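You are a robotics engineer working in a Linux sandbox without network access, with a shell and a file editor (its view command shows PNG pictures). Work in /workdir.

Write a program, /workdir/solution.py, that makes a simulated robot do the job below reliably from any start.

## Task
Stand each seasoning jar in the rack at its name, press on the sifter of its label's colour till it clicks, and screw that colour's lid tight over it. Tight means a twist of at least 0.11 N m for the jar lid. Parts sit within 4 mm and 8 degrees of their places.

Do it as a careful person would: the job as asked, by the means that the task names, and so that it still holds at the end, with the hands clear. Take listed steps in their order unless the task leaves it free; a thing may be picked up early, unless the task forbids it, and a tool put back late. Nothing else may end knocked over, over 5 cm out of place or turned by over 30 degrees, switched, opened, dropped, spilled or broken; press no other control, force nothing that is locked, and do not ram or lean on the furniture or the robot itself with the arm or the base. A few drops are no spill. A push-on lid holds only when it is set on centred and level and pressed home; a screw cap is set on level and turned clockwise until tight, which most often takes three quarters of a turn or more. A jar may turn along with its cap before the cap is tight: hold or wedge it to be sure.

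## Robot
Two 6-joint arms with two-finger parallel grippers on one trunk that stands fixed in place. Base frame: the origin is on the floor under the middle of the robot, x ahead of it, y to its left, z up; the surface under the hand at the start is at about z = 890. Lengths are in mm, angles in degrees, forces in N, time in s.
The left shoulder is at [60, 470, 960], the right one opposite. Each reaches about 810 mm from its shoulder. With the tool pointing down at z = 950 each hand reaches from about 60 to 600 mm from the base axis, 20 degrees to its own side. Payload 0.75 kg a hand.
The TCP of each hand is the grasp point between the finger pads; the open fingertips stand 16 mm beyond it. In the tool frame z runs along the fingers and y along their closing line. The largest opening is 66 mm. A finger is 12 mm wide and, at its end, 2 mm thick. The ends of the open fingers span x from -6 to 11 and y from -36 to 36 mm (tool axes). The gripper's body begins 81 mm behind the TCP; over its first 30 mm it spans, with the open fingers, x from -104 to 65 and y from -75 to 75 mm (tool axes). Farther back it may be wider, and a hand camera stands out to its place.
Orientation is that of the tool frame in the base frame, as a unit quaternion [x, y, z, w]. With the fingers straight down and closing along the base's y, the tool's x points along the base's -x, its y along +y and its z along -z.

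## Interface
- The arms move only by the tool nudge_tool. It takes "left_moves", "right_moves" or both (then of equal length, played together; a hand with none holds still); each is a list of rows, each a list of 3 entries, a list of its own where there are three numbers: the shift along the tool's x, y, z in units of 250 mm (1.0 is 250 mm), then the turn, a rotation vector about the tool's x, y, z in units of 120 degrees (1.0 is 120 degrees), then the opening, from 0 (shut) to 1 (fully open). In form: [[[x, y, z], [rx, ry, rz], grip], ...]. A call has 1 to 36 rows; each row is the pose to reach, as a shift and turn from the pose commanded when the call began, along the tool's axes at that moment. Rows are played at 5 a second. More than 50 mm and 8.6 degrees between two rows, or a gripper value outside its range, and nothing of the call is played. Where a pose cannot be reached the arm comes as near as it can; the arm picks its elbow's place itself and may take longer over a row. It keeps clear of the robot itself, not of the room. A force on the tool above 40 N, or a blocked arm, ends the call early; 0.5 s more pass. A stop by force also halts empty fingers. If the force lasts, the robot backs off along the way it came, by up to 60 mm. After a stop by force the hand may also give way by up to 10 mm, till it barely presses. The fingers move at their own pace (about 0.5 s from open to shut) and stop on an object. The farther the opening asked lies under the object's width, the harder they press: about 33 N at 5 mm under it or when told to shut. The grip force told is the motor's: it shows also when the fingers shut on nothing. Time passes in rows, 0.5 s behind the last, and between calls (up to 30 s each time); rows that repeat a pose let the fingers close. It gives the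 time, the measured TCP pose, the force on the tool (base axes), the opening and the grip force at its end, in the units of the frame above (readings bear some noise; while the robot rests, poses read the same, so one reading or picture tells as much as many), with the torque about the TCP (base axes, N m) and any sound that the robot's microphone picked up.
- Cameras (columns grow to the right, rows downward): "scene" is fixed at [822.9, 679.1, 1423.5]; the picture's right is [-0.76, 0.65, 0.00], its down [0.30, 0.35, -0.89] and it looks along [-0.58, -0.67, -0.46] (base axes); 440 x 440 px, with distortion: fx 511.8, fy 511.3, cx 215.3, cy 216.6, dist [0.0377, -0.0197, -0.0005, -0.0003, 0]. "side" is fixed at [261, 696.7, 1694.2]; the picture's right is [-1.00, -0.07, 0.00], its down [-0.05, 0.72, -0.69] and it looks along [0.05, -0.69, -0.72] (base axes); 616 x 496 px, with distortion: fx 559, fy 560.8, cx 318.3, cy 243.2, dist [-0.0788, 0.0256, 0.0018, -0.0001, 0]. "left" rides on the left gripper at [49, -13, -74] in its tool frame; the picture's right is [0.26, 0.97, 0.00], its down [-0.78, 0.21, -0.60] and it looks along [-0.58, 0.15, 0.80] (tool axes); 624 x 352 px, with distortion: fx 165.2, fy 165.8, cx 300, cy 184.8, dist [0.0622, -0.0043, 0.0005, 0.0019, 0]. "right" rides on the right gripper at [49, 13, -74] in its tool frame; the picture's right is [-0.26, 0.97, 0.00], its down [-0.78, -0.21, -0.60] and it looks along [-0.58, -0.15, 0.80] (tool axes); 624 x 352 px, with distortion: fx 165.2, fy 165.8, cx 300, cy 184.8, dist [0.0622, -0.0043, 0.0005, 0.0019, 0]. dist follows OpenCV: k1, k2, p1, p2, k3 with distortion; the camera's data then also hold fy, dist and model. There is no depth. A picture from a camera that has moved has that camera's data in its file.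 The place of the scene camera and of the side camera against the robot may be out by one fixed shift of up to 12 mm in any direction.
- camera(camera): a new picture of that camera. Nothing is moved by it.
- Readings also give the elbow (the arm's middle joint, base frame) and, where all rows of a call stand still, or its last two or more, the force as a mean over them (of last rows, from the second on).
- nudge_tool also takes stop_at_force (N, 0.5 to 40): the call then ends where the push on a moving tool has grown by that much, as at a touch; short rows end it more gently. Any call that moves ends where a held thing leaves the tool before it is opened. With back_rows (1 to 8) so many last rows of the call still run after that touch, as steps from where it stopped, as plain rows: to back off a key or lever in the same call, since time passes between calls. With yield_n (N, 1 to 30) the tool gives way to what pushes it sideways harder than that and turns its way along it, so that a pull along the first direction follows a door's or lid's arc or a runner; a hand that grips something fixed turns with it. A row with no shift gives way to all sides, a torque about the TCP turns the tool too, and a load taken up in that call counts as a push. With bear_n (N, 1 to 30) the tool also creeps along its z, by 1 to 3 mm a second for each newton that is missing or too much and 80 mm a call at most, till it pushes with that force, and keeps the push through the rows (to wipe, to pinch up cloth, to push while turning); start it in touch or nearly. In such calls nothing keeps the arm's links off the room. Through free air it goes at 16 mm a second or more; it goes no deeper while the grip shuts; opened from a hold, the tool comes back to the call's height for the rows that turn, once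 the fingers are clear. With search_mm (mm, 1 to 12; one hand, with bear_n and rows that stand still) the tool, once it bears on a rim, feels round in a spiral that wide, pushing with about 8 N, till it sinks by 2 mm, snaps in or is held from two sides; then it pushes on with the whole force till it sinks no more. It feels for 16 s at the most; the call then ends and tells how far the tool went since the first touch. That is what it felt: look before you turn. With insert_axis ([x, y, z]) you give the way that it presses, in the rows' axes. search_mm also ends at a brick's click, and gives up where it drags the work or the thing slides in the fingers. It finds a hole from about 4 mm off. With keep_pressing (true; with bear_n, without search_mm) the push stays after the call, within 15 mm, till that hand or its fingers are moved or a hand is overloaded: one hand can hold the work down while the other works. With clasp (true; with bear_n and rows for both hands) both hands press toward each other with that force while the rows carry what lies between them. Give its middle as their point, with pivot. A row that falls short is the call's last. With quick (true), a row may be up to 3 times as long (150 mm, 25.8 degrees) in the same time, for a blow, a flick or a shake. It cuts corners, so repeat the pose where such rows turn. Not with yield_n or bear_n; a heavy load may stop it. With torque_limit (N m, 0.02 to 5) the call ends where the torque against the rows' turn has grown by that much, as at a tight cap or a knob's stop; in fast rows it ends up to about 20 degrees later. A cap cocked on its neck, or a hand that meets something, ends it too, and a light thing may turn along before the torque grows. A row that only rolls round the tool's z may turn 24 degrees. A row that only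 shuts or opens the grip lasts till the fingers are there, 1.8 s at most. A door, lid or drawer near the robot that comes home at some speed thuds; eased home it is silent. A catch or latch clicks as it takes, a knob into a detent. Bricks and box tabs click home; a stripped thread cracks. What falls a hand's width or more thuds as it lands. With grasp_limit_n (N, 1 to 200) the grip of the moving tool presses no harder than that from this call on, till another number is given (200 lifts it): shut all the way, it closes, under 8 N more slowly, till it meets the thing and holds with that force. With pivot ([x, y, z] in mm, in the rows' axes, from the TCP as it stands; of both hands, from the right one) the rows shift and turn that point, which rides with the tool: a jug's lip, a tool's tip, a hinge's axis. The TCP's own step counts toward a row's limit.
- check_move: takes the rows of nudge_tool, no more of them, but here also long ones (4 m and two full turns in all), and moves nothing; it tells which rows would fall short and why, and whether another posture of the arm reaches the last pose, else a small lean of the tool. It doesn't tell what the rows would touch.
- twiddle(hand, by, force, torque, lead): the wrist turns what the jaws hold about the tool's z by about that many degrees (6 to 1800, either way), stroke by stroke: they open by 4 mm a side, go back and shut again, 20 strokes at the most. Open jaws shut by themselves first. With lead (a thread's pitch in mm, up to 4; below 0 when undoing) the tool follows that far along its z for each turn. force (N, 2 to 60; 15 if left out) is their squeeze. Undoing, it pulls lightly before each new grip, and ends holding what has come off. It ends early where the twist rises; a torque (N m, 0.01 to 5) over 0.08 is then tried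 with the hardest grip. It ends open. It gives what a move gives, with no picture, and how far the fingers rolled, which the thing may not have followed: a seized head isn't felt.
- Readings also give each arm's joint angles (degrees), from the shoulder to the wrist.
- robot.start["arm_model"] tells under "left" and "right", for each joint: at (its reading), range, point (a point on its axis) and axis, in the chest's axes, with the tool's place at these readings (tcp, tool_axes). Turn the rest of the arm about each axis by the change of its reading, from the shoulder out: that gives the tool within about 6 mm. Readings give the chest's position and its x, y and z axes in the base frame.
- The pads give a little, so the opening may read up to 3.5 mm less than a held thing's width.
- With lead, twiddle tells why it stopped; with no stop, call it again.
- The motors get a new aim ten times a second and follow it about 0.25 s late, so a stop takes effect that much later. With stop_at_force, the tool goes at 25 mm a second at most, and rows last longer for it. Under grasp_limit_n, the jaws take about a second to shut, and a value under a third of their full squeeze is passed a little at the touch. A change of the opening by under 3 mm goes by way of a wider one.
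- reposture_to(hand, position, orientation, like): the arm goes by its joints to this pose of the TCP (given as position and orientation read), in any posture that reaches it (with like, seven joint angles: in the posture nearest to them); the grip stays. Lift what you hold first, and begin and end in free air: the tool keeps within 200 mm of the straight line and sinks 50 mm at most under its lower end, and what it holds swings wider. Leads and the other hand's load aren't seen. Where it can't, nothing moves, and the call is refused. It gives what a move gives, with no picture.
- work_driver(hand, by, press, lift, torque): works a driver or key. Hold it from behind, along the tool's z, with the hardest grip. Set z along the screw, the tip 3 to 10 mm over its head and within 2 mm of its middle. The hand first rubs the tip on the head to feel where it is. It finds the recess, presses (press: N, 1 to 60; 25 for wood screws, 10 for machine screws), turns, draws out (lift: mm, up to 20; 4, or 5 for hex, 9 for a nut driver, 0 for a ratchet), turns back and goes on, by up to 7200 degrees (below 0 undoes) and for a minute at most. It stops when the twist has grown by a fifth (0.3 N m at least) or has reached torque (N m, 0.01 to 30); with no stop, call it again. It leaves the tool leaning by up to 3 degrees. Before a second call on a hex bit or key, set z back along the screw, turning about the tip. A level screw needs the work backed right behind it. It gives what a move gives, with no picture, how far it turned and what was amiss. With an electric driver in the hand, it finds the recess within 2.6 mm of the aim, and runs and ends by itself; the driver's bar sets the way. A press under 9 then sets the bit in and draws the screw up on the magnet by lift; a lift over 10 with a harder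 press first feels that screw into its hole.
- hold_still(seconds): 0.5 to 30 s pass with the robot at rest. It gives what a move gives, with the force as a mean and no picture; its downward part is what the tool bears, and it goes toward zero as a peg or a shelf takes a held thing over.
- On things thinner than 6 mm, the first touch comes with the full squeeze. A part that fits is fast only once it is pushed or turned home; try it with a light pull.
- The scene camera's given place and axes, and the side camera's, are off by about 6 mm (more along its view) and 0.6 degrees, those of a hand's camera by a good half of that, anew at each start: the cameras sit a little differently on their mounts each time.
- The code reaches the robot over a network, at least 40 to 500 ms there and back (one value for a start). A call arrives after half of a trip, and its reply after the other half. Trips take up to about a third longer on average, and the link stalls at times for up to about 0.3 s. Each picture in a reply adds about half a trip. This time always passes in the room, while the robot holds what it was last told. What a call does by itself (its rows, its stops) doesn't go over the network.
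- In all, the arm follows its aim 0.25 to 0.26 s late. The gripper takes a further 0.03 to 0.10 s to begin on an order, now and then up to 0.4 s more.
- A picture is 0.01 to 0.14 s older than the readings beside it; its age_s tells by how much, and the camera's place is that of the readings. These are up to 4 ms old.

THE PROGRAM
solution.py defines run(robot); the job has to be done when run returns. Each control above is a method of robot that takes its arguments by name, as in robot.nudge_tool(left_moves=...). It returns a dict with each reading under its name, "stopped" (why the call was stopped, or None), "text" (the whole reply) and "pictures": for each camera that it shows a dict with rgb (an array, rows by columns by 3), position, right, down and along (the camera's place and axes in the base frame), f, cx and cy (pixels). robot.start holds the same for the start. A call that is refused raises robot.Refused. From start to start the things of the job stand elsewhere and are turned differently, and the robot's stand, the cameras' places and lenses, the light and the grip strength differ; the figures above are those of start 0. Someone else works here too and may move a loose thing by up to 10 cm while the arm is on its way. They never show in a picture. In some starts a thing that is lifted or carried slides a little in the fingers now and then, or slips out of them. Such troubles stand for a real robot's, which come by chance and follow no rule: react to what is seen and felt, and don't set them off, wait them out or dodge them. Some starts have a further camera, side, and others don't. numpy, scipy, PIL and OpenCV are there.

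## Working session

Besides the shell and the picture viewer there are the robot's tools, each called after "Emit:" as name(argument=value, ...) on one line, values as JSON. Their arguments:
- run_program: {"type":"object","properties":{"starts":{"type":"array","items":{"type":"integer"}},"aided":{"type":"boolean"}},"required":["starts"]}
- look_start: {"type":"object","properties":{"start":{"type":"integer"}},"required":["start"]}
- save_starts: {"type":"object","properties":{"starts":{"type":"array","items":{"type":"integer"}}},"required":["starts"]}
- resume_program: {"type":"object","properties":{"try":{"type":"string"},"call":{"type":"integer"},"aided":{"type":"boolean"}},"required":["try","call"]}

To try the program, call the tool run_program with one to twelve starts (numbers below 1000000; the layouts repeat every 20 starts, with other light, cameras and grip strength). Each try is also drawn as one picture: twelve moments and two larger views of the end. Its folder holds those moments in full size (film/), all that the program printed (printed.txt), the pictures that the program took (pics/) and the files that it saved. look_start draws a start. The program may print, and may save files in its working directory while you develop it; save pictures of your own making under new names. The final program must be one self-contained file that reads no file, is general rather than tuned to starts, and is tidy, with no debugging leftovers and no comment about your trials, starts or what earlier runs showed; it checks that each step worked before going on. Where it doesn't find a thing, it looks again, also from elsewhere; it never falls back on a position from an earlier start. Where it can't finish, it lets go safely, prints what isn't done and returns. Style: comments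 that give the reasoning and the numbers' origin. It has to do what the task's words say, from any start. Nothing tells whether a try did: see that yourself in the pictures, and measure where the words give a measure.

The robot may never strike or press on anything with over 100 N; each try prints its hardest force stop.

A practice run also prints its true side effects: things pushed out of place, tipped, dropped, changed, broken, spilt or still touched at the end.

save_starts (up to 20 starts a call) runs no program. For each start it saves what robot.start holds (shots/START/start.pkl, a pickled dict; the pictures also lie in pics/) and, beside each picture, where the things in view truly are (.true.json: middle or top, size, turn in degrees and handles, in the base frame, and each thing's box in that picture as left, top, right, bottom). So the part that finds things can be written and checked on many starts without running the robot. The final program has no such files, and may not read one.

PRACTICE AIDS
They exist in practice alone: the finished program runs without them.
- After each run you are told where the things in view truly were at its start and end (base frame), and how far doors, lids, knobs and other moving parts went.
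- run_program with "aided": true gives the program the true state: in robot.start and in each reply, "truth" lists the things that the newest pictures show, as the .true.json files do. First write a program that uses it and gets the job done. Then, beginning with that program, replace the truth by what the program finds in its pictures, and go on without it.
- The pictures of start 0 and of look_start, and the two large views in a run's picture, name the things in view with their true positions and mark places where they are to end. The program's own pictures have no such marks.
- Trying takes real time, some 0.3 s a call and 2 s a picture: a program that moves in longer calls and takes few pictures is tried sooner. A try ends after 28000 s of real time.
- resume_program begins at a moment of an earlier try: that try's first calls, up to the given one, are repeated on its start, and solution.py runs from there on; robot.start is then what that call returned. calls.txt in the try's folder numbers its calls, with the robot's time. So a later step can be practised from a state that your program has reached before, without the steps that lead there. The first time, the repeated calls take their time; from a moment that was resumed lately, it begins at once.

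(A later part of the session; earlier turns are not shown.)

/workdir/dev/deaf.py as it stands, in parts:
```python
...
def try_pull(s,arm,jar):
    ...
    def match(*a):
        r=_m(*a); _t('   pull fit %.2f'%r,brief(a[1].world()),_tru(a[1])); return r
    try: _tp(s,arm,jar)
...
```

Emit:
run_program(starts=[258,253,252,254,255,257,261,264,267,270], aided=true)

```text
start 258: the program ran to its end; ended at 1273 s after 738 calls; force stops 2, the hardest at 45 N; side effects: none; picture: runs/029_start258/film.png
truly, at the start (base frame, mm): seasoning rack middle [484.0, -49.0, 904.0], turned -85.0 degrees; chilli jar middle [451.0, 155.0, 929.0], turned -82.0 degrees; sesame jar middle [487.0, 240.0, 929.0], turned -76.0 degrees; seaweed jar middle [573.0, 264.0, 929.0], turned 83.0 degrees; sea salt jar middle [380.0, 106.0, 929.0], turned -76.0 degrees; jar sifter middle [365.0, -117.0, 896.0], turned 46.0 degrees; jar lid middle [354.0, -382.0, 904.0], turned -132.0 degrees; jar sifter middle [379.0, 20.0, 896.0], turned -23.0 degrees; jar lid middle [453.0, -306.0, 904.0], turned -135.0 degrees; jar sifter middle [386.0, -192.0, 896.0], turned -58.0 degrees; jar lid middle [322.0, -291.0, 904.0], turned -138.0 degrees; jar sifter middle [365.0, -51.0, 896.0], turned 17.0 degrees; jar lid middle [445.0, -402.0, 904.0], turned 53.0 degrees; cereal bowl middle [640.0, -280.0, 921.0], turned -90.0 degrees; kitchen scale tare button middle [604.0, -145.0, 909.0], slid to -0.0 (shut 0.0, open 2.0); mug middle [630.0, -480.0, 937.0], turned 110.0 degrees
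truly, at the end (base frame, mm): seasoning rack middle [484.0, -49.0, 904.0], turned -85.0 degrees; chilli jar middle [482.0, 59.0, 939.0], turned -84.0 degrees; sesame jar middle [489.0, -13.0, 939.0], turned -84.0 degrees; seaweed jar middle [494.0, -84.0, 939.0], turned 96.0 degrees; sea salt jar middle [414.0, -61.0, 929.0], turned -118.0 degrees; jar sifter middle [482.0, 59.0, 976.0], turned 5.0 degrees; jar lid middle [354.0, -382.0, 904.0], turned -132.0 degrees; jar sifter middle [489.0, -13.0, 976.0], turned -57.0 degrees; jar lid middle [453.0, -306.0, 904.0], turned -135.0 degrees; jar sifter middle [494.0, -84.0, 976.0], turned -59.0 degrees; jar lid middle [322.0, -291.0, 904.0], turned -138.0 degrees; jar sifter middle [414.0, -61.0, 966.0], turned -37.0 degrees; jar lid middle [445.0, -402.0, 904.0], turned 53.0 degrees; mug middle [630.0, -480.0, 937.0], turned 110.0 degrees; cereal bowl middle [640.0, -280.0, 921.0], turned -90.0 degrees; teaspoon middle [570.0, 150.0, 897.0], turned -90.0 degrees
truly, parts that move: kitchen scale tare button slides from 0 (shut) to 2 (open) mm: -0 at the start, -0 to -0 on the way, -0 at the end; kettle switch turns from 0 (shut) to 14 (open) degrees: 0 at the start, 0 to 0 on the way, 0 at the end; kettle lid turns from 0 (shut) to 82 (open) degrees: -0 at the start, -0 to -0 on the way, -0 at the end; cutlery drawer slides from 0 (shut) to 420 (open) mm: 0 at the start, 0 to 0 on the way, 0 at the end
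218 press sifter blue - the blue sifter is not fast
267 press sifter blue - it was not found
307 press sifter blue - it was not found
347 press sifter blue - it was not found
435 press sifter yellow - (pulled unpressed)
522 press sifter red - the left arm was stopped: stopped in row 4 (left hand): the force on the tool passed its limit at 40 N (the readings are from after the stop); the commanded pose is now the measured one
526 press sifter red - the red sifter has been moved
611 press sifter blue - it was not found
651 press sifter blue - it was not found
691 press sifter blue - it was not found
737 press sifter blue - it was not found
Not done: the blue jar has no sifter; any later step on it is left out.
cpu 66
wall {'nudge_tool': array([ 473.  ,  935.98, 3329.  ]), 'camera': array([265. , 344.1,   0. ])}

start 253: the program ran to its end; ended at 1857 s after 1220 calls; force stops 5, the hardest at 46 N; side effects: sj sifter0 is still touched; picture: runs/029_start253/film.png
truly, at the start (base frame, mm): seasoning rack middle [414.0, 49.0, 904.0], turned -95.0 degrees; chilli jar middle [419.0, 281.0, 929.0], turned 52.0 degrees; sesame jar middle [314.0, 400.0, 929.0], turned 109.0 degrees; seaweed jar middle [404.0, 402.0, 929.0], turned -39.0 degrees; sea salt jar middle [310.0, 284.0, 929.0], turned 113.0 degrees; jar sifter middle [315.0, 16.0, 896.0], turned -92.0 degrees; jar lid middle [310.0, -274.0, 904.0], turned -30.0 degrees; jar sifter middle [314.0, 206.0, 896.0], turned 58.0 degrees; jar lid middle [468.0, -185.0, 904.0], turned -140.0 degrees; jar sifter middle [302.0, -64.0, 896.0], turned -66.0 degrees; jar lid middle [319.0, -151.0, 904.0], turned -101.0 degrees; jar sifter middle [306.0, 115.0, 896.0], turned -79.0 degrees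; jar lid middle [459.0, -269.0, 904.0], turned -133.0 degrees; cereal bowl middle [590.0, -130.0, 921.0], turned -90.0 degrees; kitchen scale tare button middle [554.0, 5.0, 909.0], slid to -0.0 (shut 0.0, open 2.0); mug middle [580.0, -330.0, 937.0], turned 110.0 degrees
truly, at the end (base frame, mm): seasoning rack middle [414.0, 49.0, 904.0], turned -95.0 degrees; chilli jar middle [431.0, 155.0, 939.0], turned -4.0 degrees; sesame jar middle [425.0, 84.0, 939.0], turned 85.0 degrees; seaweed jar middle [420.0, 11.0, 939.0], turned -95.0 degrees; sea salt jar middle [261.0, -5.0, 912.0], turned -17.0 degrees; jar sifter middle [142.0, -114.0, 839.0], turned 116.0 degrees; jar lid middle [310.0, -274.0, 904.0], turned -30.0 degrees; jar sifter middle [425.0, 84.0, 976.0], turned 62.0 degrees; jar lid middle [468.0, -185.0, 904.0], turned -140.0 degrees; jar sifter middle [339.0, 7.0, 896.0], turned 131.0 degrees; jar lid middle [319.0, -152.0, 904.0], turned -102.0 degrees; jar sifter middle [333.0, 58.0, 896.0], turned 113.0 degrees; jar lid middle [459.0, -269.0, 904.0], turned -133.0 degrees; mug middle [580.0, -330.0, 937.0], turned 110.0 degrees; teaspoon middle [520.0, 300.0, 897.0], turned -90.0 degrees; kettle switch middle [614.0, 262.0, 928.0], turned to 0.0 degrees (shut 0.0, open 14.0)
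truly, parts that move: kitchen scale tare button slides from 0 (shut) to 2 (open) mm: -0 at the start, -0 to -0 on the way, -0 at the end; kettle switch turns from 0 (shut) to 14 (open) degrees: 0 at the start, 0 to 0 on the way, 0 at the end; kettle lid turns from 0 (shut) to 82 (open) degrees: -0 at the start, -0 to -0 on the way, -0 at the end; dishwasher power key slides from 0 (shut) to 2 (open) mm: -0 at the start, -0 to -0 on the way, -0 at the end; dishwasher start key slides from 0 (shut) to 2 (open) mm: -0 at the start, -0 to -0 on the way, -0 at the end
190 press sifter blue - the blue sifter is not fast
229 press sifter blue - the blue sifter is not fast
271 press sifter blue - the blue sifter is not fast
307 press sifter blue - the blue sifter is not fast
332 press sifter green - the green sifter is not where it was thought to be
393 press sifter green - it was not found
433 press sifter green - it was not found
473 press sifter green - it was not found
497 press sifter yellow - the yellow sifter is not fast
560 press sifter red - it was not found
600 press sifter red - it was not found
640 press sifter red - it was not found
680 press sifter red - it was not found
704 press sifter blue - the blue sifter is not fast
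746 press sifter blue - the blue sifter is not fast
790 press sifter blue - the blue sifter is not fast
828 press sifter blue - the blue sifter is not fast
849 press sifter green - the left arm was stopped: stopped in row 4 (left hand): the force on the tool passed its limit at 40 N (the readings are from after the stop); the commanded pose is now the measured one
860 press sifter green - the left hand does not get to the green sifter
933 press sifter green - the green sifter does not fit the green jar
1046 press sifter green - the green sifter does not fit the green jar
1099 press sifter red - it was not found
1139 press sifter red - it was not found
1179 press sifter red - it was not found
1219 press sifter red - it was not found
Not done: the blue jar has no sifter; any later step on it is left out.
Not done: the green jar has no sifter; any later step on it is left out.
Not done: the red jar has no sifter; any later step on it is left out.
cpu 113
wall {'nudge_tool': array([ 798.  , 2204.17, 5596.  ]), 'camera': array([422.  , 526.58,   0.  ])}

start 252: the program ran to its end; ended at 436 s after 346 calls; force stops 0; side effects: none; picture: runs/029_start252/film.png
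truly, at the start (base frame, mm): seasoning rack middle [530.0, 63.0, 904.0], turned -90.0 degrees; chilli jar middle [558.0, 287.0, 929.0], turned -146.0 degrees; sesame jar middle [463.0, 321.0, 929.0], turned 126.0 degrees; seaweed jar middle [551.0, 409.0, 929.0], turned 32.0 degrees; sea salt jar middle [440.0, 241.0, 929.0], turned 127.0 degrees; jar sifter middle [406.0, 36.0, 896.0], turned -82.0 degrees; jar lid middle [444.0, -341.0, 904.0], turned -64.0 degrees; jar sifter middle [435.0, 149.0, 896.0], turned -96.0 degrees; jar lid middle [505.0, -149.0, 904.0], turned 123.0 degrees; jar sifter middle [441.0, -37.0, 896.0], turned -72.0 degrees; jar lid middle [403.0, -108.0, 904.0], turned -171.0 degrees; jar sifter middle [420.0, 90.0, 896.0], turned -91.0 degrees; jar lid middle [447.0, -233.0, 904.0], turned -18.0 degrees; teaspoon middle [620.0, 300.0, 897.0], turned -90.0 degrees; kitchen scale tare button middle [654.0, 5.0, 909.0], slid to -0.0 (shut 0.0, open 2.0)
truly, at the end (base frame, mm): seasoning rack middle [530.0, 63.0, 904.0], turned -90.0 degrees; chilli jar middle [538.0, 170.0, 939.0], turned -180.0 degrees; sesame jar middle [537.0, 100.0, 939.0], turned 91.0 degrees; seaweed jar middle [539.0, 28.0, 939.0], turned 0.0 degrees; sea salt jar middle [539.0, -46.0, 939.0], turned 91.0 degrees; jar sifter middle [538.0, 170.0, 976.0], turned -61.0 degrees; jar lid middle [444.0, -341.0, 904.0], turned -64.0 degrees; jar sifter middle [537.0, 100.0, 976.0], turned -94.0 degrees; jar lid middle [505.0, -149.0, 904.0], turned 123.0 degrees; jar sifter middle [539.0, 28.0, 976.0], turned -29.0 degrees; jar lid middle [403.0, -108.0, 904.0], turned -171.0 degrees; jar sifter middle [539.0, -46.0, 976.0], turned -108.0 degrees; jar lid middle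 [447.0, -233.0, 904.0], turned -18.0 degrees; teaspoon middle [620.0, 300.0, 897.0], turned -90.0 degrees; mug middle [680.0, -330.0, 937.0], turned 110.0 degrees
truly, parts that move: kitchen scale tare button slides from 0 (shut) to 2 (open) mm: -0 at the start, -0 to -0 on the way, -0 at the end; kettle switch turns from 0 (shut) to 14 (open) degrees: 0 at the start, 0 to 0 on the way, 0 at the end; kettle lid turns from 0 (shut) to 82 (open) degrees: -0 at the start, -0 to -0 on the way, -0 at the end
232 press sifter green - (pulled unpressed)
288 press sifter yellow - (left loose)
328 press sifter red - the red sifter is not fast
cpu 29
wall {'nudge_tool': array([ 243.  ,  405.05, 1170.  ]), 'camera': array([103. , 143.8,   0. ])}

start 254: the program ran to its end; ended at 590 s after 453 calls; force stops 0; side effects: none; picture: runs/029_start254/film.png
truly, at the start (base frame, mm): seasoning rack middle [428.0, 24.0, 904.0], turned -97.0 degrees; chilli jar middle [447.0, 235.0, 929.0], turned 57.0 degrees; sesame jar middle [352.0, 358.0, 929.0], turned -102.0 degrees; seaweed jar middle [462.0, 360.0, 929.0], turned 87.0 degrees; sea salt jar middle [349.0, 226.0, 929.0], turned -95.0 degrees; jar sifter middle [297.0, -85.0, 896.0], turned -131.0 degrees; jar lid middle [317.0, -370.0, 904.0], turned 47.0 degrees; jar sifter middle [320.0, 139.0, 896.0], turned -105.0 degrees; jar lid middle [442.0, -238.0, 904.0], turned -150.0 degrees; jar sifter middle [291.0, -161.0, 896.0], turned 177.0 degrees; jar lid middle [357.0, -184.0, 904.0], turned 82.0 degrees; jar sifter middle [310.0, 67.0, 896.0], turned -119.0 degrees; jar lid middle [409.0, -379.0, 904.0], turned -152.0 degrees; cereal bowl middle [590.0, -180.0, 921.0], turned -90.0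 degrees; kitchen scale tare button middle [554.0, -45.0, 909.0], slid to -0.0 (shut 0.0, open 2.0); teaspoon middle [520.0, 250.0, 897.0], turned -90.0 degrees
truly, at the end (base frame, mm): seasoning rack middle [428.0, 24.0, 904.0], turned -97.0 degrees; chilli jar middle [449.0, 130.0, 939.0], turned 84.0 degrees; sesame jar middle [439.0, 58.0, 939.0], turned -97.0 degrees; seaweed jar middle [432.0, -14.0, 939.0], turned 84.0 degrees; sea salt jar middle [423.0, -84.0, 939.0], turned -97.0 degrees; jar sifter middle [449.0, 130.0, 976.0], turned -76.0 degrees; jar lid middle [317.0, -370.0, 904.0], turned 47.0 degrees; jar sifter middle [439.0, 58.0, 976.0], turned -102.0 degrees; jar lid middle [442.0, -238.0, 904.0], turned -150.0 degrees; jar sifter middle [432.0, -14.0, 976.0], turned 151.0 degrees; jar lid middle [357.0, -184.0, 904.0], turned 82.0 degrees; jar sifter middle [423.0, -84.0, 976.0], turned -137.0 degrees; jar lid middle [409.0, -379.0, 904.0], turned -152.0 degrees; teaspoon middle [520.0, 250.0, 897.0], turned -90.0 degrees; mug middle [580.0, -380.0, 937.0], turned 110.0 degrees; kettle switch middle [613.0, 213.0, 928.0], turned to 0.0 degrees (shut 0.0, open 14.0)
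truly, parts that move: kitchen scale tare button slides from 0 (shut) to 2 (open) mm: -0 at the start, -0 to -0 on the way, -0 at the end; kettle switch turns from 0 (shut) to 14 (open) degrees: 0 at the start, 0 to 0 on the way, 0 at the end; kettle lid turns from 0 (shut) to 82 (open) degrees: -0 at the start, -0 to -0 on the way, -0 at the end
283 press sifter blue - (left loose)
320 press sifter green - the green sifter is not fast
332 press sifter green - the green sifter is not fast
414 press sifter red - (pulled unpressed)
cpu 33
wall {'nudge_tool': array([ 328.  ,  532.47, 1469.  ]), 'camera': array([125.  , 153.77,   0.  ])}

start 255: the program ran to its end; ended at 468 s after 311 calls; force stops 0; side effects: none; picture: runs/029_start255/film.png
truly, at the start (base frame, mm): seasoning rack middle [473.0, 57.0, 904.0], turned -83.0 degrees; chilli jar middle [490.0, 281.0, 929.0], turned -150.0 degrees; sesame jar middle [425.0, 353.0, 929.0], turned -6.0 degrees; seaweed jar middle [495.0, 386.0, 929.0], turned -21.0 degrees; sea salt jar middle [406.0, 256.0, 929.0], turned -139.0 degrees; jar sifter middle [348.0, -40.0, 896.0], turned -54.0 degrees; jar lid middle [399.0, -292.0, 904.0], turned -74.0 degrees; jar sifter middle [310.0, 156.0, 896.0], turned -136.0 degrees; jar lid middle [511.0, -158.0, 904.0], turned -112.0 degrees; jar sifter middle [342.0, -123.0, 896.0], turned -2.0 degrees; jar lid middle [387.0, -194.0, 904.0], turned -144.0 degrees; jar sifter middle [354.0, 61.0, 896.0], turned -119.0 degrees; jar lid middle [477.0, -299.0, 904.0], turned -149.0 degrees; cereal bowl middle [640.0, -130.0, 921.0], turned -90.0 degrees; kitchen scale tare button middle [604.0, 5.0, 909.0], slid to -0.0 (shut 0.0, open 2.0); teaspoon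 middle [570.0, 300.0, 897.0], turned -90.0 degrees
truly, at the end (base frame, mm): seasoning rack middle [473.0, 57.0, 904.0], turned -83.0 degrees; chilli jar middle [467.0, 166.0, 939.0], turned -172.0 degrees; sesame jar middle [475.0, 95.0, 939.0], turned 7.0 degrees; seaweed jar middle [484.0, 23.0, 939.0], turned -83.0 degrees; sea salt jar middle [493.0, -49.0, 939.0], turned -173.0 degrees; jar sifter middle [467.0, 166.0, 976.0], turned -31.0 degrees; jar lid middle [399.0, -292.0, 904.0], turned -74.0 degrees; jar sifter middle [475.0, 95.0, 976.0], turned -130.0 degrees; jar lid middle [511.0, -158.0, 904.0], turned -112.0 degrees; jar sifter middle [484.0, 23.0, 976.0], turned 16.0 degrees; jar lid middle [387.0, -194.0, 904.0], turned -144.0 degrees; jar sifter middle [493.0, -49.0, 976.0], turned -131.0 degrees; jar lid middle [477.0, -299.0, 904.0], turned -149.0 degrees; teaspoon middle [570.0, 300.0, 897.0], turned -90.0 degrees; mug middle [630.0, -330.0, 937.0], turned 110.0 degrees; kettle switch middle [663.0, 263.0, 928.0], turned to 0.0 degrees (shut 0.0, open 14.0)
truly, parts that move: kitchen scale tare button slides from 0 (shut) to 2 (open) mm: -0 at the start, -0 to -0 on the way, -0 at the end; kettle switch turns from 0 (shut) to 14 (open) degrees: 0 at the start, 0 to 0 on the way, 0 at the end; kettle lid turns from 0 (shut) to 82 (open) degrees: -0 at the start, -0 to -0 on the way, -0 at the end
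182 press sifter blue - (pulled unpressed)
232 press sifter green - (left loose)
268 press sifter yellow - the yellow sifter is not fast
cpu 28
wall {'nudge_tool': array([ 213.  ,  409.08, 1088.  ]), 'camera': array([ 98., 136.,   0.])}

start 257: the program ran to its end; ended at 1383 s after 748 calls; force stops 4, the hardest at 54 N; side effects: none; picture: runs/029_start257/film.png
truly, at the start (base frame, mm): seasoning rack middle [446.0, -22.0, 904.0], turned 90.0 degrees; chilli jar middle [435.0, 193.0, 929.0], turned 142.0 degrees; sesame jar middle [300.0, 257.0, 929.0], turned 48.0 degrees; seaweed jar middle [424.0, 312.0, 929.0], turned -84.0 degrees; sea salt jar middle [274.0, 184.0, 929.0], turned -84.0 degrees; jar sifter middle [358.0, 53.0, 896.0], turned -171.0 degrees; jar lid middle [373.0, -376.0, 904.0], turned -40.0 degrees; jar sifter middle [335.0, 137.0, 896.0], turned 105.0 degrees; jar lid middle [415.0, -230.0, 904.0], turned 89.0 degrees; jar sifter middle [306.0, -15.0, 896.0], turned 50.0 degrees; jar lid middle [318.0, -242.0, 904.0], turned -98.0 degrees; jar sifter middle [303.0, 58.0, 896.0], turned -176.0 degrees; jar lid middle [469.0, -367.0, 904.0], turned -66.0 degrees; cereal bowl middle [590.0, -180.0, 921.0], turned -90.0 degrees; mug middle [580.0, -380.0, 937.0], turned 110.0 degrees; kitchen scale tare button middle [554.0, -45.0, 909.0], slid to -0.0 (shut 0.0, open 2.0)
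truly, at the end (base frame, mm): seasoning rack middle [446.0, -22.0, 904.0], turned 90.0 degrees; chilli jar middle [381.0, -48.0, 912.0], turned -4.0 degrees; sesame jar middle [437.0, -58.0, 939.0], turned 0.0 degrees; seaweed jar middle [439.0, 15.0, 939.0], turned -90.0 degrees; sea salt jar middle [438.0, 87.0, 939.0], turned -90.0 degrees; jar sifter middle [332.0, -76.0, 896.0], turned -127.0 degrees; jar lid middle [373.0, -376.0, 904.0], turned -40.0 degrees; jar sifter middle [437.0, -58.0, 976.0], turned 86.0 degrees; jar lid middle [415.0, -230.0, 904.0], turned 89.0 degrees; jar sifter middle [330.0, -78.0, 907.0], turned -179.0 degrees; jar lid middle [318.0, -242.0, 904.0], turned -98.0 degrees; jar sifter middle [438.0, 87.0, 976.0], turned -162.0 degrees; jar lid middle [469.0, -367.0, 904.0], turned -66.0 degrees; teaspoon middle [520.0, 250.0, 897.0], turned -90.0 degrees; mug middle [580.0, -380.0, 937.0], turned 110.0 degrees; kettle switch middle [613.0, 213.0, 928.0], turned to 0.0 degrees (shut 0.0, open 14.0)
truly, parts that move: kitchen scale tare button slides from 0 (shut) to 2 (open) mm: -0 at the start, -0 to -0 on the way, -0 at the end; kettle switch turns from 0 (shut) to 14 (open) degrees: 0 at the start, 0 to 0 on the way, 0 at the end; kettle lid turns from 0 (shut) to 82 (open) degrees: -0 at the start, -0 to -0 on the way, -0 at the end
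240 press sifter red - the red sifter is not fast
252 press sifter red - the red sifter is not fast
302 press sifter red - the red sifter is not fast
317 press sifter red - the right arm was stopped: stopped in row 4 (right hand): the force on the tool passed its limit at 54 N (the readings are from after the stop); the commanded pose is now the measured one
355 press sifter yellow - (left loose)
394 press sifter green - (pulled unpressed)
441 press sifter green - it was not found
481 press sifter green - it was not found
521 press sifter green - it was not found
588 press sifter red - the red sifter is not fast
610 press sifter red - the right arm was stopped: stopped in row 3 (right hand): the force on the tool passed its limit at 52 N (the readings are from after the stop); the commanded pose is now the measured one
667 press sifter red - it was not found
715 press sifter red - it was not found
719 press sifter green - the green sifter is not where it was thought to be
731 press sifter green - the right arm was stopped: stopped in row 4 (right hand): the force on the tool passed its limit at 46 N (the readings are from after the stop); the commanded pose is now the measured one
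736 press sifter green - the green sifter has been moved
746 press sifter green - the green sifter has been moved
Not done: the red jar has no sifter; any later step on it is left out.
Not done: the green jar has no sifter; any later step on it is left out.
cpu 85
wall {'nudge_tool': array([ 497.  , 1011.93, 3595.  ]), 'camera': array([251.  , 343.41,   0.  ])}

start 261: the program ran to its end; ended at 570 s after 423 calls; force stops 0; side effects: none; picture: runs/029_start261/film.png
truly, at the start (base frame, mm): seasoning rack middle [500.0, 16.0, 904.0], turned -93.0 degrees; chilli jar middle [426.0, 238.0, 929.0], turned -58.0 degrees; sesame jar middle [428.0, 328.0, 929.0], turned 49.0 degrees; seaweed jar middle [508.0, 306.0, 929.0], turned -27.0 degrees; sea salt jar middle [349.0, 187.0, 929.0], turned 156.0 degrees; jar sifter middle [370.0, -15.0, 896.0], turned 119.0 degrees; jar lid middle [518.0, -352.0, 904.0], turned -10.0 degrees; jar sifter middle [336.0, 114.0, 896.0], turned -90.0 degrees; jar lid middle [448.0, -232.0, 904.0], turned -119.0 degrees; jar sifter middle [335.0, -166.0, 896.0], turned 110.0 degrees; jar lid middle [407.0, -147.0, 904.0], turned -84.0 degrees; jar sifter middle [395.0, 71.0, 896.0], turned -136.0 degrees; jar lid middle [529.0, -188.0, 904.0], turned 154.0 degrees; teaspoon middle [570.0, 250.0, 897.0], turned -90.0 degrees; kitchen scale tare button middle [604.0, -45.0, 909.0], slid to -0.0 (shut 0.0, open 2.0); cereal bowl middle [640.0, -180.0, 921.0], turned -90.0 degrees
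truly, at the end (base frame, mm): seasoning rack middle [500.0, 16.0, 904.0], turned -93.0 degrees; chilli jar middle [514.0, 123.0, 939.0], turned -93.0 degrees; sesame jar middle [510.0, 52.0, 939.0], turned -3.0 degrees; seaweed jar middle [507.0, -22.0, 939.0], turned -93.0 degrees; sea salt jar middle [502.0, -93.0, 939.0], turned 88.0 degrees; jar sifter middle [514.0, 123.0, 976.0], turned 139.0 degrees; jar lid middle [518.0, -352.0, 904.0], turned -10.0 degrees; jar sifter middle [510.0, 52.0, 976.0], turned -78.0 degrees; jar lid middle [448.0, -232.0, 904.0], turned -119.0 degrees; jar sifter middle [507.0, -22.0, 976.0], turned 107.0 degrees; jar lid middle [407.0, -147.0, 904.0], turned -84.0 degrees; jar sifter middle [502.0, -93.0, 976.0], turned 178.0 degrees; jar lid middle [529.0, -188.0, 904.0], turned 154.0 degrees; teaspoon middle [570.0, 250.0, 897.0], turned -90.0 degrees; mug middle [630.0, -380.0, 937.0], turned 110.0 degrees; kettle switch middle [663.0, 213.0, 928.0], turned to 0.0 degrees (shut 0.0, open 14.0)
truly, parts that move: kitchen scale tare button slides from 0 (shut) to 2 (open) mm: -0 at the start, -0 to -0 on the way, -0 at the end; kettle switch turns from 0 (shut) to 14 (open) degrees: 0 at the start, 0 to 0 on the way, 0 at the end; kettle lid turns from 0 (shut) to 82 (open) degrees: -0 at the start, -0 to -0 on the way, -0 at the end; cutlery drawer slides from 0 (shut) to 420 (open) mm: 0 at the start, 0 to 0 on the way, 0 at the end
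250 press sifter blue - (pulled unpressed)
309 press sifter green - (left loose)
374 press sifter yellow - the yellow sifter is not fast
cpu 34
wall {'nudge_tool': array([ 306.  ,  504.25, 1395.  ]), 'camera': array([117.  , 153.14,   0.  ])}

start 264: the program ran to its end; ended at 519 s after 373 calls; force stops 0; side effects: none; picture: runs/029_start264/film.png
truly, at the start (base frame, mm): seasoning rack middle [451.0, 14.0, 904.0], turned -93.0 degrees; chilli jar middle [414.0, 224.0, 929.0], turned -78.0 degrees; sesame jar middle [359.0, 308.0, 929.0], turned -173.0 degrees; seaweed jar middle [450.0, 313.0, 929.0], turned -34.0 degrees; sea salt jar middle [356.0, 110.0, 929.0], turned -25.0 degrees; jar sifter middle [324.0, -70.0, 896.0], turned -150.0 degrees; jar lid middle [329.0, -334.0, 904.0], turned -110.0 degrees; jar sifter middle [306.0, 211.0, 896.0], turned -169.0 degrees; jar lid middle [411.0, -232.0, 904.0], turned -72.0 degrees; jar sifter middle [338.0, -187.0, 896.0], turned -149.0 degrees; jar lid middle [338.0, -256.0, 904.0], turned 169.0 degrees; jar sifter middle [350.0, 38.0, 896.0], turned 18.0 degrees; jar lid middle [433.0, -360.0, 904.0], turned 61.0 degrees; kitchen scale tare button middle [554.0, -45.0, 909.0], slid to -0.0 (shut 0.0, open 2.0); teaspoon middle [520.0, 250.0, 897.0], turned -90.0 degrees; cereal bowl middle [590.0, -180.0, 921.0], turned -90.0 degrees
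truly, at the end (base frame, mm): seasoning rack middle [451.0, 14.0, 904.0], turned -93.0 degrees; chilli jar middle [464.0, 122.0, 939.0], turned -93.0 degrees; sesame jar middle [460.0, 51.0, 939.0], turned 177.0 degrees; seaweed jar middle [456.0, -23.0, 939.0], turned -93.0 degrees; sea salt jar middle [453.0, -95.0, 939.0], turned -3.0 degrees; jar sifter middle [464.0, 122.0, 976.0], turned -128.0 degrees; jar lid middle [329.0, -334.0, 904.0], turned -110.0 degrees; jar sifter middle [460.0, 51.0, 976.0], turned -169.0 degrees; jar lid middle [411.0, -232.0, 904.0], turned -72.0 degrees; jar sifter middle [456.0, -23.0, 976.0], turned 165.0 degrees; jar lid middle [338.0, -256.0, 904.0], turned 169.0 degrees; jar sifter middle [453.0, -95.0, 976.0], turned 3.0 degrees; jar lid middle [433.0, -360.0, 904.0], turned 61.0 degrees; teaspoon middle [520.0, 250.0, 897.0], turned -90.0 degrees; mug middle [580.0, -380.0, 937.0], turned 110.0 degrees; kettle switch middle [613.0, 212.0, 928.0], turned to 0.0 degrees (shut 0.0, open 14.0)
truly, parts that move: kitchen scale tare button slides from 0 (shut) to 2 (open) mm: -0 at the start, -0 to -0 on the way, -0 at the end; kettle switch turns from 0 (shut) to 14 (open) degrees: 0 at the start, 0 to 0 on the way, 0 at the end; kettle lid turns from 0 (shut) to 82 (open) degrees: -0 at the start, -0 to -0 on the way, -0 at the end
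245 press sifter green - (pulled unpressed)
292 press sifter yellow - the yellow sifter has been moved
353 press sifter red - the red sifter is not fast
cpu 27
wall {'nudge_tool': array([ 265.  ,  479.76, 1227.  ]), 'camera': array([108.  , 155.87,   0.  ])}

start 267: the program ran to its end; ended at 369 s after 288 calls; force stops 0; side effects: none; picture: runs/029_start267/film.png
truly, at the start (base frame, mm): seasoning rack middle [439.0, -27.0, 904.0], turned -98.0 degrees; chilli jar middle [406.0, 221.0, 929.0], turned -94.0 degrees; sesame jar middle [354.0, 324.0, 929.0], turned -8.0 degrees; seaweed jar middle [420.0, 312.0, 929.0], turned -92.0 degrees; sea salt jar middle [327.0, 147.0, 929.0], turned -82.0 degrees; jar sifter middle [326.0, -45.0, 896.0], turned -10.0 degrees; jar lid middle [329.0, -341.0, 904.0], turned -11.0 degrees; jar sifter middle [334.0, 210.0, 896.0], turned -177.0 degrees; jar lid middle [429.0, -241.0, 904.0], turned -61.0 degrees; jar sifter middle [323.0, -140.0, 896.0], turned -9.0 degrees; jar lid middle [327.0, -221.0, 904.0], turned -84.0 degrees; jar sifter middle [321.0, 32.0, 896.0], turned -103.0 degrees; jar lid middle [414.0, -356.0, 904.0], turned 172.0 degrees; teaspoon middle [520.0, 250.0, 897.0], turned -90.0 degrees; cereal bowl middle [590.0, -180.0, 921.0], turned -90.0 degrees; kitchen scale tare button middle [554.0, -45.0, 909.0], slid to -0.0 (shut 0.0, open 2.0)
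truly, at the end (base frame, mm): seasoning rack middle [439.0, -27.0, 904.0], turned -98.0 degrees; chilli jar middle [462.0, 79.0, 939.0], turned -99.0 degrees; sesame jar middle [453.0, 7.0, 939.0], turned -9.0 degrees; seaweed jar middle [442.0, -64.0, 939.0], turned -98.0 degrees; sea salt jar middle [432.0, -136.0, 939.0], turned -97.0 degrees; jar sifter middle [462.0, 79.0, 976.0], turned 11.0 degrees; jar lid middle [329.0, -341.0, 904.0], turned -11.0 degrees; jar sifter middle [453.0, 7.0, 976.0], turned 179.0 degrees; jar lid middle [429.0, -241.0, 904.0], turned -61.0 degrees; jar sifter middle [442.0, -64.0, 976.0], turned -17.0 degrees; jar lid middle [327.0, -221.0, 904.0], turned -84.0 degrees; jar sifter middle [432.0, -136.0, 976.0], turned -126.0 degrees; jar lid middle [414.0, -356.0, 904.0], turned 172.0 degrees; mug middle [580.0, -380.0, 937.0], turned 110.0 degrees; teaspoon middle [520.0, 250.0, 897.0], turned -90.0 degrees; cereal bowl middle [590.0, -180.0, 921.0], turned -90.0 degrees
truly, parts that move: kitchen scale tare button slides from 0 (shut) to 2 (open) mm: -0 at the start, -0 to -0 on the way, -0 at the end; kettle lid turns from 0 (shut) to 82 (open) degrees: -0 at the start, -0 to -0 on the way, -0 at the end; kettle switch turns from 0 (shut) to 14 (open) degrees: 0 at the start, 0 to 0 on the way, 0 at the end
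151 press sifter blue - (pulled unpressed)
208 press sifter green - (left loose)
245 press sifter yellow - the yellow sifter is not fast
cpu 26
wall {'nudge_tool': array([ 192.  ,  324.35, 1113.  ]), 'camera': array([ 96.  , 120.73,   0.  ])}

start 270: the program ran to its end; ended at 410 s after 348 calls; force stops 0; side effects: none; picture: runs/029_start270/film.png
truly, at the start (base frame, mm): seasoning rack middle [472.0, 9.0, 904.0], turned -81.0 degrees; chilli jar middle [430.0, 205.0, 929.0], turned -82.0 degrees; sesame jar middle [367.0, 314.0, 929.0], turned 100.0 degrees; seaweed jar middle [502.0, 261.0, 929.0], turned -131.0 degrees; sea salt jar middle [359.0, 150.0, 929.0], turned 41.0 degrees; jar sifter middle [360.0, -102.0, 896.0], turned 66.0 degrees; jar lid middle [372.0, -395.0, 904.0], turned -167.0 degrees; jar sifter middle [349.0, 73.0, 896.0], turned 151.0 degrees; jar lid middle [524.0, -240.0, 904.0], turned 156.0 degrees; jar sifter middle [350.0, -166.0, 896.0], turned 69.0 degrees; jar lid middle [429.0, -233.0, 904.0], turned -142.0 degrees; jar sifter middle [369.0, -20.0, 896.0], turned -20.0 degrees; jar lid middle [473.0, -325.0, 904.0], turned 112.0 degrees; cereal bowl middle [640.0, -230.0, 921.0], turned -90.0 degrees; teaspoon middle [570.0, 200.0, 897.0], turned -90.0 degrees; kitchen scale tare button middle [604.0, -95.0, 909.0], slid to -0.0 (shut 0.0, open 2.0)
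truly, at the end (base frame, mm): seasoning rack middle [472.0, 9.0, 904.0], turned -81.0 degrees; chilli jar middle [462.0, 118.0, 939.0], turned -81.0 degrees; sesame jar middle [474.0, 47.0, 939.0], turned 99.0 degrees; seaweed jar middle [486.0, -26.0, 939.0], turned -171.0 degrees; sea salt jar middle [498.0, -96.0, 939.0], turned 8.0 degrees; jar sifter middle [462.0, 118.0, 976.0], turned 83.0 degrees; jar lid middle [372.0, -395.0, 904.0], turned -167.0 degrees; jar sifter middle [474.0, 47.0, 976.0], turned 156.0 degrees; jar lid middle [524.0, -240.0, 904.0], turned 156.0 degrees; jar sifter middle [486.0, -26.0, 976.0], turned 73.0 degrees; jar lid middle [429.0, -233.0, 904.0], turned -142.0 degrees; jar sifter middle [498.0, -96.0, 976.0], turned -34.0 degrees; jar lid middle [473.0, -325.0, 904.0], turned 112.0 degrees; mug middle [630.0, -430.0, 937.0], turned 110.0 degrees; teaspoon middle [570.0, 200.0, 897.0], turned -90.0 degrees; cereal bowl middle [640.0, -230.0, 921.0], turned -90.0 degrees
truly, parts that move: kitchen scale tare button slides from 0 (shut) to 2 (open) mm: -0 at the start, -0 to -0 on the way, -0 at the end; kettle switch turns from 0 (shut) to 14 (open) degrees: 0 at the start, 0 to 0 on the way, 0 at the end; kettle lid turns from 0 (shut) to 82 (open) degrees: -0 at the start, -0 to -0 on the way, -0 at the end; cutlery drawer slides from 0 (shut) to 420 (open) mm: 0 at the start, 0 to 0 on the way, 0 at the end
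274 press sifter green - (left loose)
293 press sifter yellow - the yellow sifter is not where it was thought to be
cpu 25
wall {'nudge_tool': array([ 250.  ,  392.09, 1143.  ]), 'camera': array([ 98.  , 129.83,   0.  ])}
```

```bash
cd /workdir; for d in runs/029_*; do echo "== $d"; grep -E 'CASE.* [a-z]+ [a-z]|pull|\* (snap|pop|thud)|heard|false pop' $d/trace.txt | sed -E 's/ None gap.*//; s/\([0-9. -]+ y[0-9.-]+ t[0-9.]+\) //; s/e-t \[[^]]*\]//; s/ +/ /g; s/pull fit/fit/; s/ y-?[0-9.]+ t/ t/' | tr '\n' ';' | cut -c1-1500; echo; done
```

```text
== runs/029_start252
156 CASE blue deaf;186 * snap;186 (not heard);191 fit 0.88 z945.0 t1;191 fit 0.90 z945.0 t1;192 pull -> True;196 CASE green nopress;232 fit 0.89 z939.0 t0;232 fit 0.83 z939.0 t0;232 pull -> False;232 !!TROUBLE press_sifter (pulled unpressed);258 * snap;262 CASE yellow loose;297 * snap;301 CASE red falsepop;324 * snap;324 (false pop);340 fit 0.71 z950.0 t2;340 fit 0.84 z950.0 t2;341 pull -> True;

== runs/029_start253
166 CASE blue block;187 * snap;187 (not heard);191 * pop;229 fit 0.04 z912.0 t90;229 fit 0.09 z912.0 t90;229 pull -> False;271 fit -0.00 z912.0 t90;271 fit 0.15 z912.0 t90;271 pull -> False;307 fit -0.01 z912.0 t90;307 fit 0.01 z912.0 t90;307 pull -> False;317 CASE green loose;473 CASE yellow falsepop;493 * snap;493 (false pop);508 fit 0.65 z952.0 t1;508 fit 0.89 z952.0 t1;509 pull -> True;513 CASE red deaf;514 (not heard);704 fit 0.03 z912.0 t90;704 fit 0.01 z912.0 t90;704 pull -> False;746 fit 0.01 z912.0 t90;746 fit 0.00 z912.0 t90;746 pull -> False;790 fit 0.00 z912.0 t90;790 fit 0.00 z912.0 t90;790 pull -> False;828 fit 0.01 z912.0 t90;828 fit -0.01 z912.0 t90;828 pull -> False;

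== runs/029_start254
257 CASE blue loose;292 * snap;296 CASE green falsepop;316 * snap;316 (false pop);331 * pop;332 fit 0.77 z939.0 t0;332 fit 0.71 z939.0 t0;332 pull -> False;366 * snap;370 CASE yellow deaf;371 (not heard);389 * snap;393 CASE red nopress;414 fit 0.83 z939.0 t0;414 fit 0.55 z939.0 t0;414 pull -> False;414 !!TROUBLE press_sifter (pulled unpressed);448 * snap;

== runs/029_start255
148 CASE blue nopress;182 fit 0.89 z939.0 t0;182 fit 0.85 z939.0 t0;182 pull -> False;182 !!TROUBLE press_sifter (pulled unpressed);207 * snap;211 CASE green loose;239 * snap;243 CASE yellow falsepop;264 * snap;264 (false pop);280 fit 0.87 z947.0 t0;280 fit 0.88 z947.0 t0;281 pull -> True;285 CASE red deaf;300 * snap;300 (not heard);305 fit 0.86 z947.0 t1;305 fit 0.88 z947.0 t1;306 pull -> True;

== runs/029_start257
203 CASE red falsepop;236 * snap;236 (false pop);252 fit 0.86 z947.0 t3;252 fit 0.85 z947.0 t3;252 pull -> False;253 * pop;302 fit 0.00 z912.0 t90;302 fit 0.00 z912.0 t90;302 pull -> False;318 CASE yellow loose;362 * snap;366 CASE green nopress;394 fit 0.87 z939.0 t0;394 fit 0.81 z939.0 t0;394 pull -> False;394 !!TROUBLE press_sifter (pulled unpressed);521 CASE blue deaf;522 (not heard);552 * snap;588 fit 0.01 z912.0 t90;588 fit 0.00 z912.0 t90;588 pull -> False;

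== runs/029_start258
197 CASE blue block;215 * snap;215 (not heard);347 CASE green deaf;377 * snap;377 (not heard);382 fit 0.86 z950.0 t1;382 fit 0.89 z950.0 t1;383 pull -> True;387 CASE yellow nopress;435 fit 0.88 z939.0 t0;435 fit 0.45 z939.0 t0;435 pull -> False;435 !!TROUBLE press_sifter (pulled unpressed);512 * snap;516 CASE red loose;561 * snap;

== runs/029_start261
226 CASE blue nopress;250 fit 0.89 z940.0 t3;250 fit 0.88 z940.0 t3;250 pull -> False;250 !!TROUBLE press_sifter (pulled unpressed);284 * snap;289 CASE green loose;315 * snap;319 CASE yellow falsepop;370 * snap;370 (false pop);385 fit 0.77 z950.0 t1;385 fit 0.89 z950.0 t1;386 pull -> True;390 CASE red deaf;412 * snap;412 (not heard);417 fit 0.76 z952.0 t1;417 fit 0.88 z952.0 t1;418 pull -> True;

== runs/029_start264
161 CASE blue deaf;186 * snap;186 (not heard);193 fit 0.89 z947.0 t1;193 fit 0.89 z947.0 t1;194 pull -> True;198 CASE green nopress;245 fit 0.85 z939.0 t0;245 fit 0.00 z939.0 t0;245 pull -> False;245 !!TROUBLE press_sifter (pulled unpressed);284 * snap;288 CASE yellow loose;325 * snap;329 CASE red falsepop;349 * snap;349 (false pop);367 fit 0.89 z948.0 t0;367 fit 0.89 z948.0 t0;368 pull -> True;

== runs/029_start267
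132 CASE blue nopress;151 fit 0.90 z939.0 t0;151 fit 0.83 z939.0 t0;151 pull -> False;151 !!TROUBLE press_sifter (pulled unpressed);178 * snap;182 CASE green loose;220 * snap;224 CASE yellow falsepop;240 * snap;241 (false pop);258 fit 0.87 z948.0 t1;258 fit 0.92 z948.0 t1;259 pull -> True;263 CASE red deaf;264 (not heard);283 * snap;

== runs/029_start270
211 CASE blue nopress;234 * snap;239 CASE green loose;285 * snap;289 CASE yellow falsepop;312 * snap;317 CASE red deaf;337 * snap;337 (not heard);342 fit 0.89 z946.0 t0;342 fit 0.90 z946.0 t0;343 pull -> True;
```

```bash
cd /workdir; awk '$1>=226 && $1<=320' runs/029_start257/trace.txt | cut -c1-200
```

```text
229 settle 2.4 stretch 481
230 look r gJ6/2 rS7/7 rJ8/10 yS7/7 yJ8/9 | (439.1 -128.5 985.1 y11.5 t1.3) e-t [1.  2.4 0.6] z990.0 y-159.0 t0
231 settle 0.9 stretch 481
232 look r gJ6/2 rS7/7 rJ8/10 yS7/7 yJ8/8 | (437.6 -128.9 983.5 y10.8 t0.6) e-t [0.6 2.1 0. ] z989.0 y-160.0 t1
232 lined True off [-0.5 -0.6  5.4]
233 dip 2.9 (438.2 -127.9 981.2 y10.8 t0.5) e-t [1.1 2.  0.7] z986.0 y-160.0 t1 F [-4.2, -4.7, -0.5]
234 dip 9.1 (439.3 -127.3 973.3 y10.8 t0.4) e-t [1.3 1.7 0.8] z978.0 y-160.0 t2 F [-0.6, -2.0, 2.1]
235 look r gJ5/2 rS7/4 rJ8/10 yS7/6 yJ8/8 | (438.9 -127.2 972.9 y10.8 t0.4) e-t [0.8 1.8 0.4] z978.0 y-160.0 t2
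236 * snap None gap 35.2
236    (false pop)
236 -- release right red jar  
240 look r sR4/1 gJ6/2 rS8/5 rJ8/10 yS8/10 yJ7/10
240    placed [-0.4  0.8 71.1] (437.4 -128.4 971.3 y90.6 t0.6) e-t [0.4 1.6 0.8] z976.0 y-160.0 t0
240 !!TROUBLE press_sifter the red sifter is not fast
240 CASE red None
240 ===== press_sifter red time 395.5
240 plan right lean 25 turn 0 spot None
240 -- grasp right red sifter 
242 look r sR4/1 gJ6/4 rS8/7 rJ8/10 yS8/10 yJ7/10 bJ5/2
242    at (437.3 -128.5 971.5 y90.6 t1.0) e-t [0.4 1.5 1. ] z976.0 y-160.0 t0 pinch [ 0.3 -0.6 53.2]
242 settle 0.3 stretch 501
244 look r rS7/6 rJ8/10 yS7/7 yJ8/9
244    at (437.4 -128.5 971.3 y90.6 t0.4) e-t [0.5 1.5 0.8] z976.0 y-160.0 t0 pinch [-0.8 -0.1 15.2]
245 settle 0.8 stretch 477
246 shut 34.7 27.7
252    pull fit 0.86 (439.3 -127.3 900.4 y91.5 t0.3) e-t [ 2.3  2.9 -7.6] z947.0 y91.0 t3
252    pull fit 0.85 (436.1 -130.2 906.0 y89.9 t0.8) e-t [-0.5  0.2 -2. ] z947.0 y91.0 t3
252    pull -> False
252 !!TROUBLE press_sifter the red sifter is not fast
252 -- set_down right 
253 * pop None gap 34.7
254 look r rS1/7 bS8/4 yS8/8 yJ1/3 bJ8/10 | (368.3 49.0 907.6 y90.8 t0.5) e-t [-1.7  1.   2.1] z911.0 y-167.0 t56
255 look r rS8/8 bS8/4 yS8/8 yJ1/3 bJ8/10 | (369.5 49.3 907.8 y92.9 t24.0) e-t [0.5 3.3 1.8] z911.0 y-167.0 t56
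261 settle 1.3 stretch 460
262 dip 11.1 (367.5 50.4 900.9 y92.5 t1.9) e-t [0.6 2.3 1.4] z905.0 y-149.0 t35 F [-3.3, -4.1, 7.2]
263 dip 12.4 (368.2 51.4 900.1 y92.5 t1.8) e-t [0.4 2.4 1.6] z904.0 y-149.0 t33 F [-7.4, -11.5, 13.3]
264 dip 11.6 (366.9 53.6 891.7 y92.9 t2.0) e-t [0.1 1.7 0.2] z897.0 y-154.0 t5 F [-7.5, -9.0, 14.2]
265 dip 3.2 (367.2 54.0 891.7 y92.9 t2.1) e-t [0.4 2.  0.1] z897.0 y-154.0 t5 F [-8.5, -11.1, 16.2]
266 look r rS8/7 gS3/1 bS8/5 yS8/10 bJ9/10 | (366.3 54.0 891.6 y93.0 t2.6) e-t [-1.5  1.9  0.1] z897.0 y-154.0 t5
266 -- release right   
270 look r rS9/10 bS8/3 yS8/10 bJ9/10
271 CASE red None
271 ===== press_sifter red time 452.9
271 plan right lean 25 turn 45 spot None
271 -- grasp right red sifter 
273 look r sR7/1 gJ7/4 rS9/10 yS9/10 yJ0/9 bJ8/10
273    at (367.6 54.1 890.0 y93.0 t0.0) e-t [-1.4  1.1 -0.5] z896.0 y-155.0 t0 pinch [-4.3 -3.8 61.5]
277 settle 0.5 stretch 553
279 look r rS9/10 bS8/4 yS8/4 bJ9/10
279    at (367.7 54.1 890.0 y93.0 t0.0) e-t [-1.3  1.1 -0.5] z896.0 y-155.0 t0 pinch [ 1.  -1.9 11.6]
280 settle 0.4 stretch 547
281 shut 34.6 28.7
283 look r rS8/7 bS8/4 yS8/7 yJ1/2 bJ8/10 | (367.0 53.4 908.5 y93.2 t0.5) e-t [-2.1  1.4  0. ] z914.0 y-154.0 t0
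283 -- put_in right  red jar  
285 look r rS8/7 rJ0/10 gS5/10 bS7/6 | (437.8 -127.3 997.2 y136.0 t0.5) e-t [ 0.8  1.8 -0.3] z1003.0 y-112.0 t1
292 settle 1.8 stretch 501
293 look r rS8/7 rJ0/10 gS4/10 bS6/4 | (437.4 -129.2 984.6 y136.2 t1.2) e-t [1.3 1.7 0.1] z990.0 y-111.0 t1
293 lined True off [-0.2 -0.9  6.4]
294 dip 3.9 (436.7 -129.0 983.7 y136.2 t0.9) e-t [0.7 1.9 0.2] z989.0 y-111.0 t0 F [-2.9, -2.0, 0.5]
295 dip 11.5 (437.0 -128.5 972.0 y136.2 t0.5) e-t [ 1.   2.5 -0.5] z978.0 y-111.0 t1 F [-3.0, -2.0, 0.4]
296 look r rS8/5 rJ0/10 gS4/10 bS4/2 | (436.8 -128.5 971.8 y136.2 t0.4) e-t [0.9 2.5 0.3] z977.0 y-111.0 t1
302    pull fit 0.00 (437.7 -125.9 902.6 y89.7 t1.0) e-t [ 94.2 -50.4  29.6] z912.0 y-3.0 t90
302    pull fit 0.00 (434.8 -127.4 908.6 y90.6 t2.0) e-t [ 91.7 -51.4  35.6] z912.0 y-3.0 t90
302    pull -> False
302 !!TROUBLE press_sifter the red sifter is not fast
302 -- set_down right 
304 look r gJ6/2 rS8/7 rJ0/4 gS0/4 bS3/6 yS7/10 bJ7/6 | (348.6 -134.6 908.2 y150.9 t0.2) e-t [0.6 0.4 0.7] z913.0 y-97.0 t1
305 settle 0.7 stretch 419
306 dip 11.7 (350.5 -135.0 890.3 y150.6 t0.5) e-t [ 1.5  1.  -0.2] z896.0 y-97.0 t1 F [-0.4, -0.1, 2.4]
307 look r gJ6/3 rS8/7 gS0/4 bS1/5 yS0/10 bJ7/6 | (350.2 -134.9 890.7 y150.7 t0.3) e-t [1.2 1.1 0.2] z896.0 y-97.0 t1
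307 -- release right   
311 look r gJ8/6 rS9/10 rJ0/6 gS4/10 bS6/10 yS7/10 bJ7/6
312 CASE red None
312 ===== press_sifter red time 515.2
312 plan right lean 25 turn 50 spot None
312 -- grasp right red sifter 
314 look r rS9/10 rJ0/10 gS5/2 yJ1/3 rL6/2 bL7/5 yL8/5 gL7/5
314    at (349.6 -135.1 890.0 y150.7 t0.0) e-t [ 0.6  0.9 -0.5] z896.0 y-97.0 t0 pinch [-1.5 -1.4 57.1]
314 settle 0.8 stretch 421
316 look r rS9/10 rJ0/10 yJ0/5 bL7/3 yL8/5 gL6/4
316    at (349.7 -134.9 890.0 y150.7 t0.0) e-t [ 0.7  1.1 -0.5] z896.0 y-97.0 t0 pinch [ -3.3 -13.   48.4]
317 * None stopped in row 4 (right hand): the force on the tool passed its limit at 54 N (the readings are from after the stop); the commanded pose is now the measured one gap 54.2
317 !!TROUBLE press_sifter the right arm was stopped: stopped in row 4 (right hand): the force on the tool passed its limit at 54 N (the readings are from after the stop); the commanded pose is now th
318 CASE yellow loose
318 ===== press_sifter yellow time 529.3
318 -- look_at  
```

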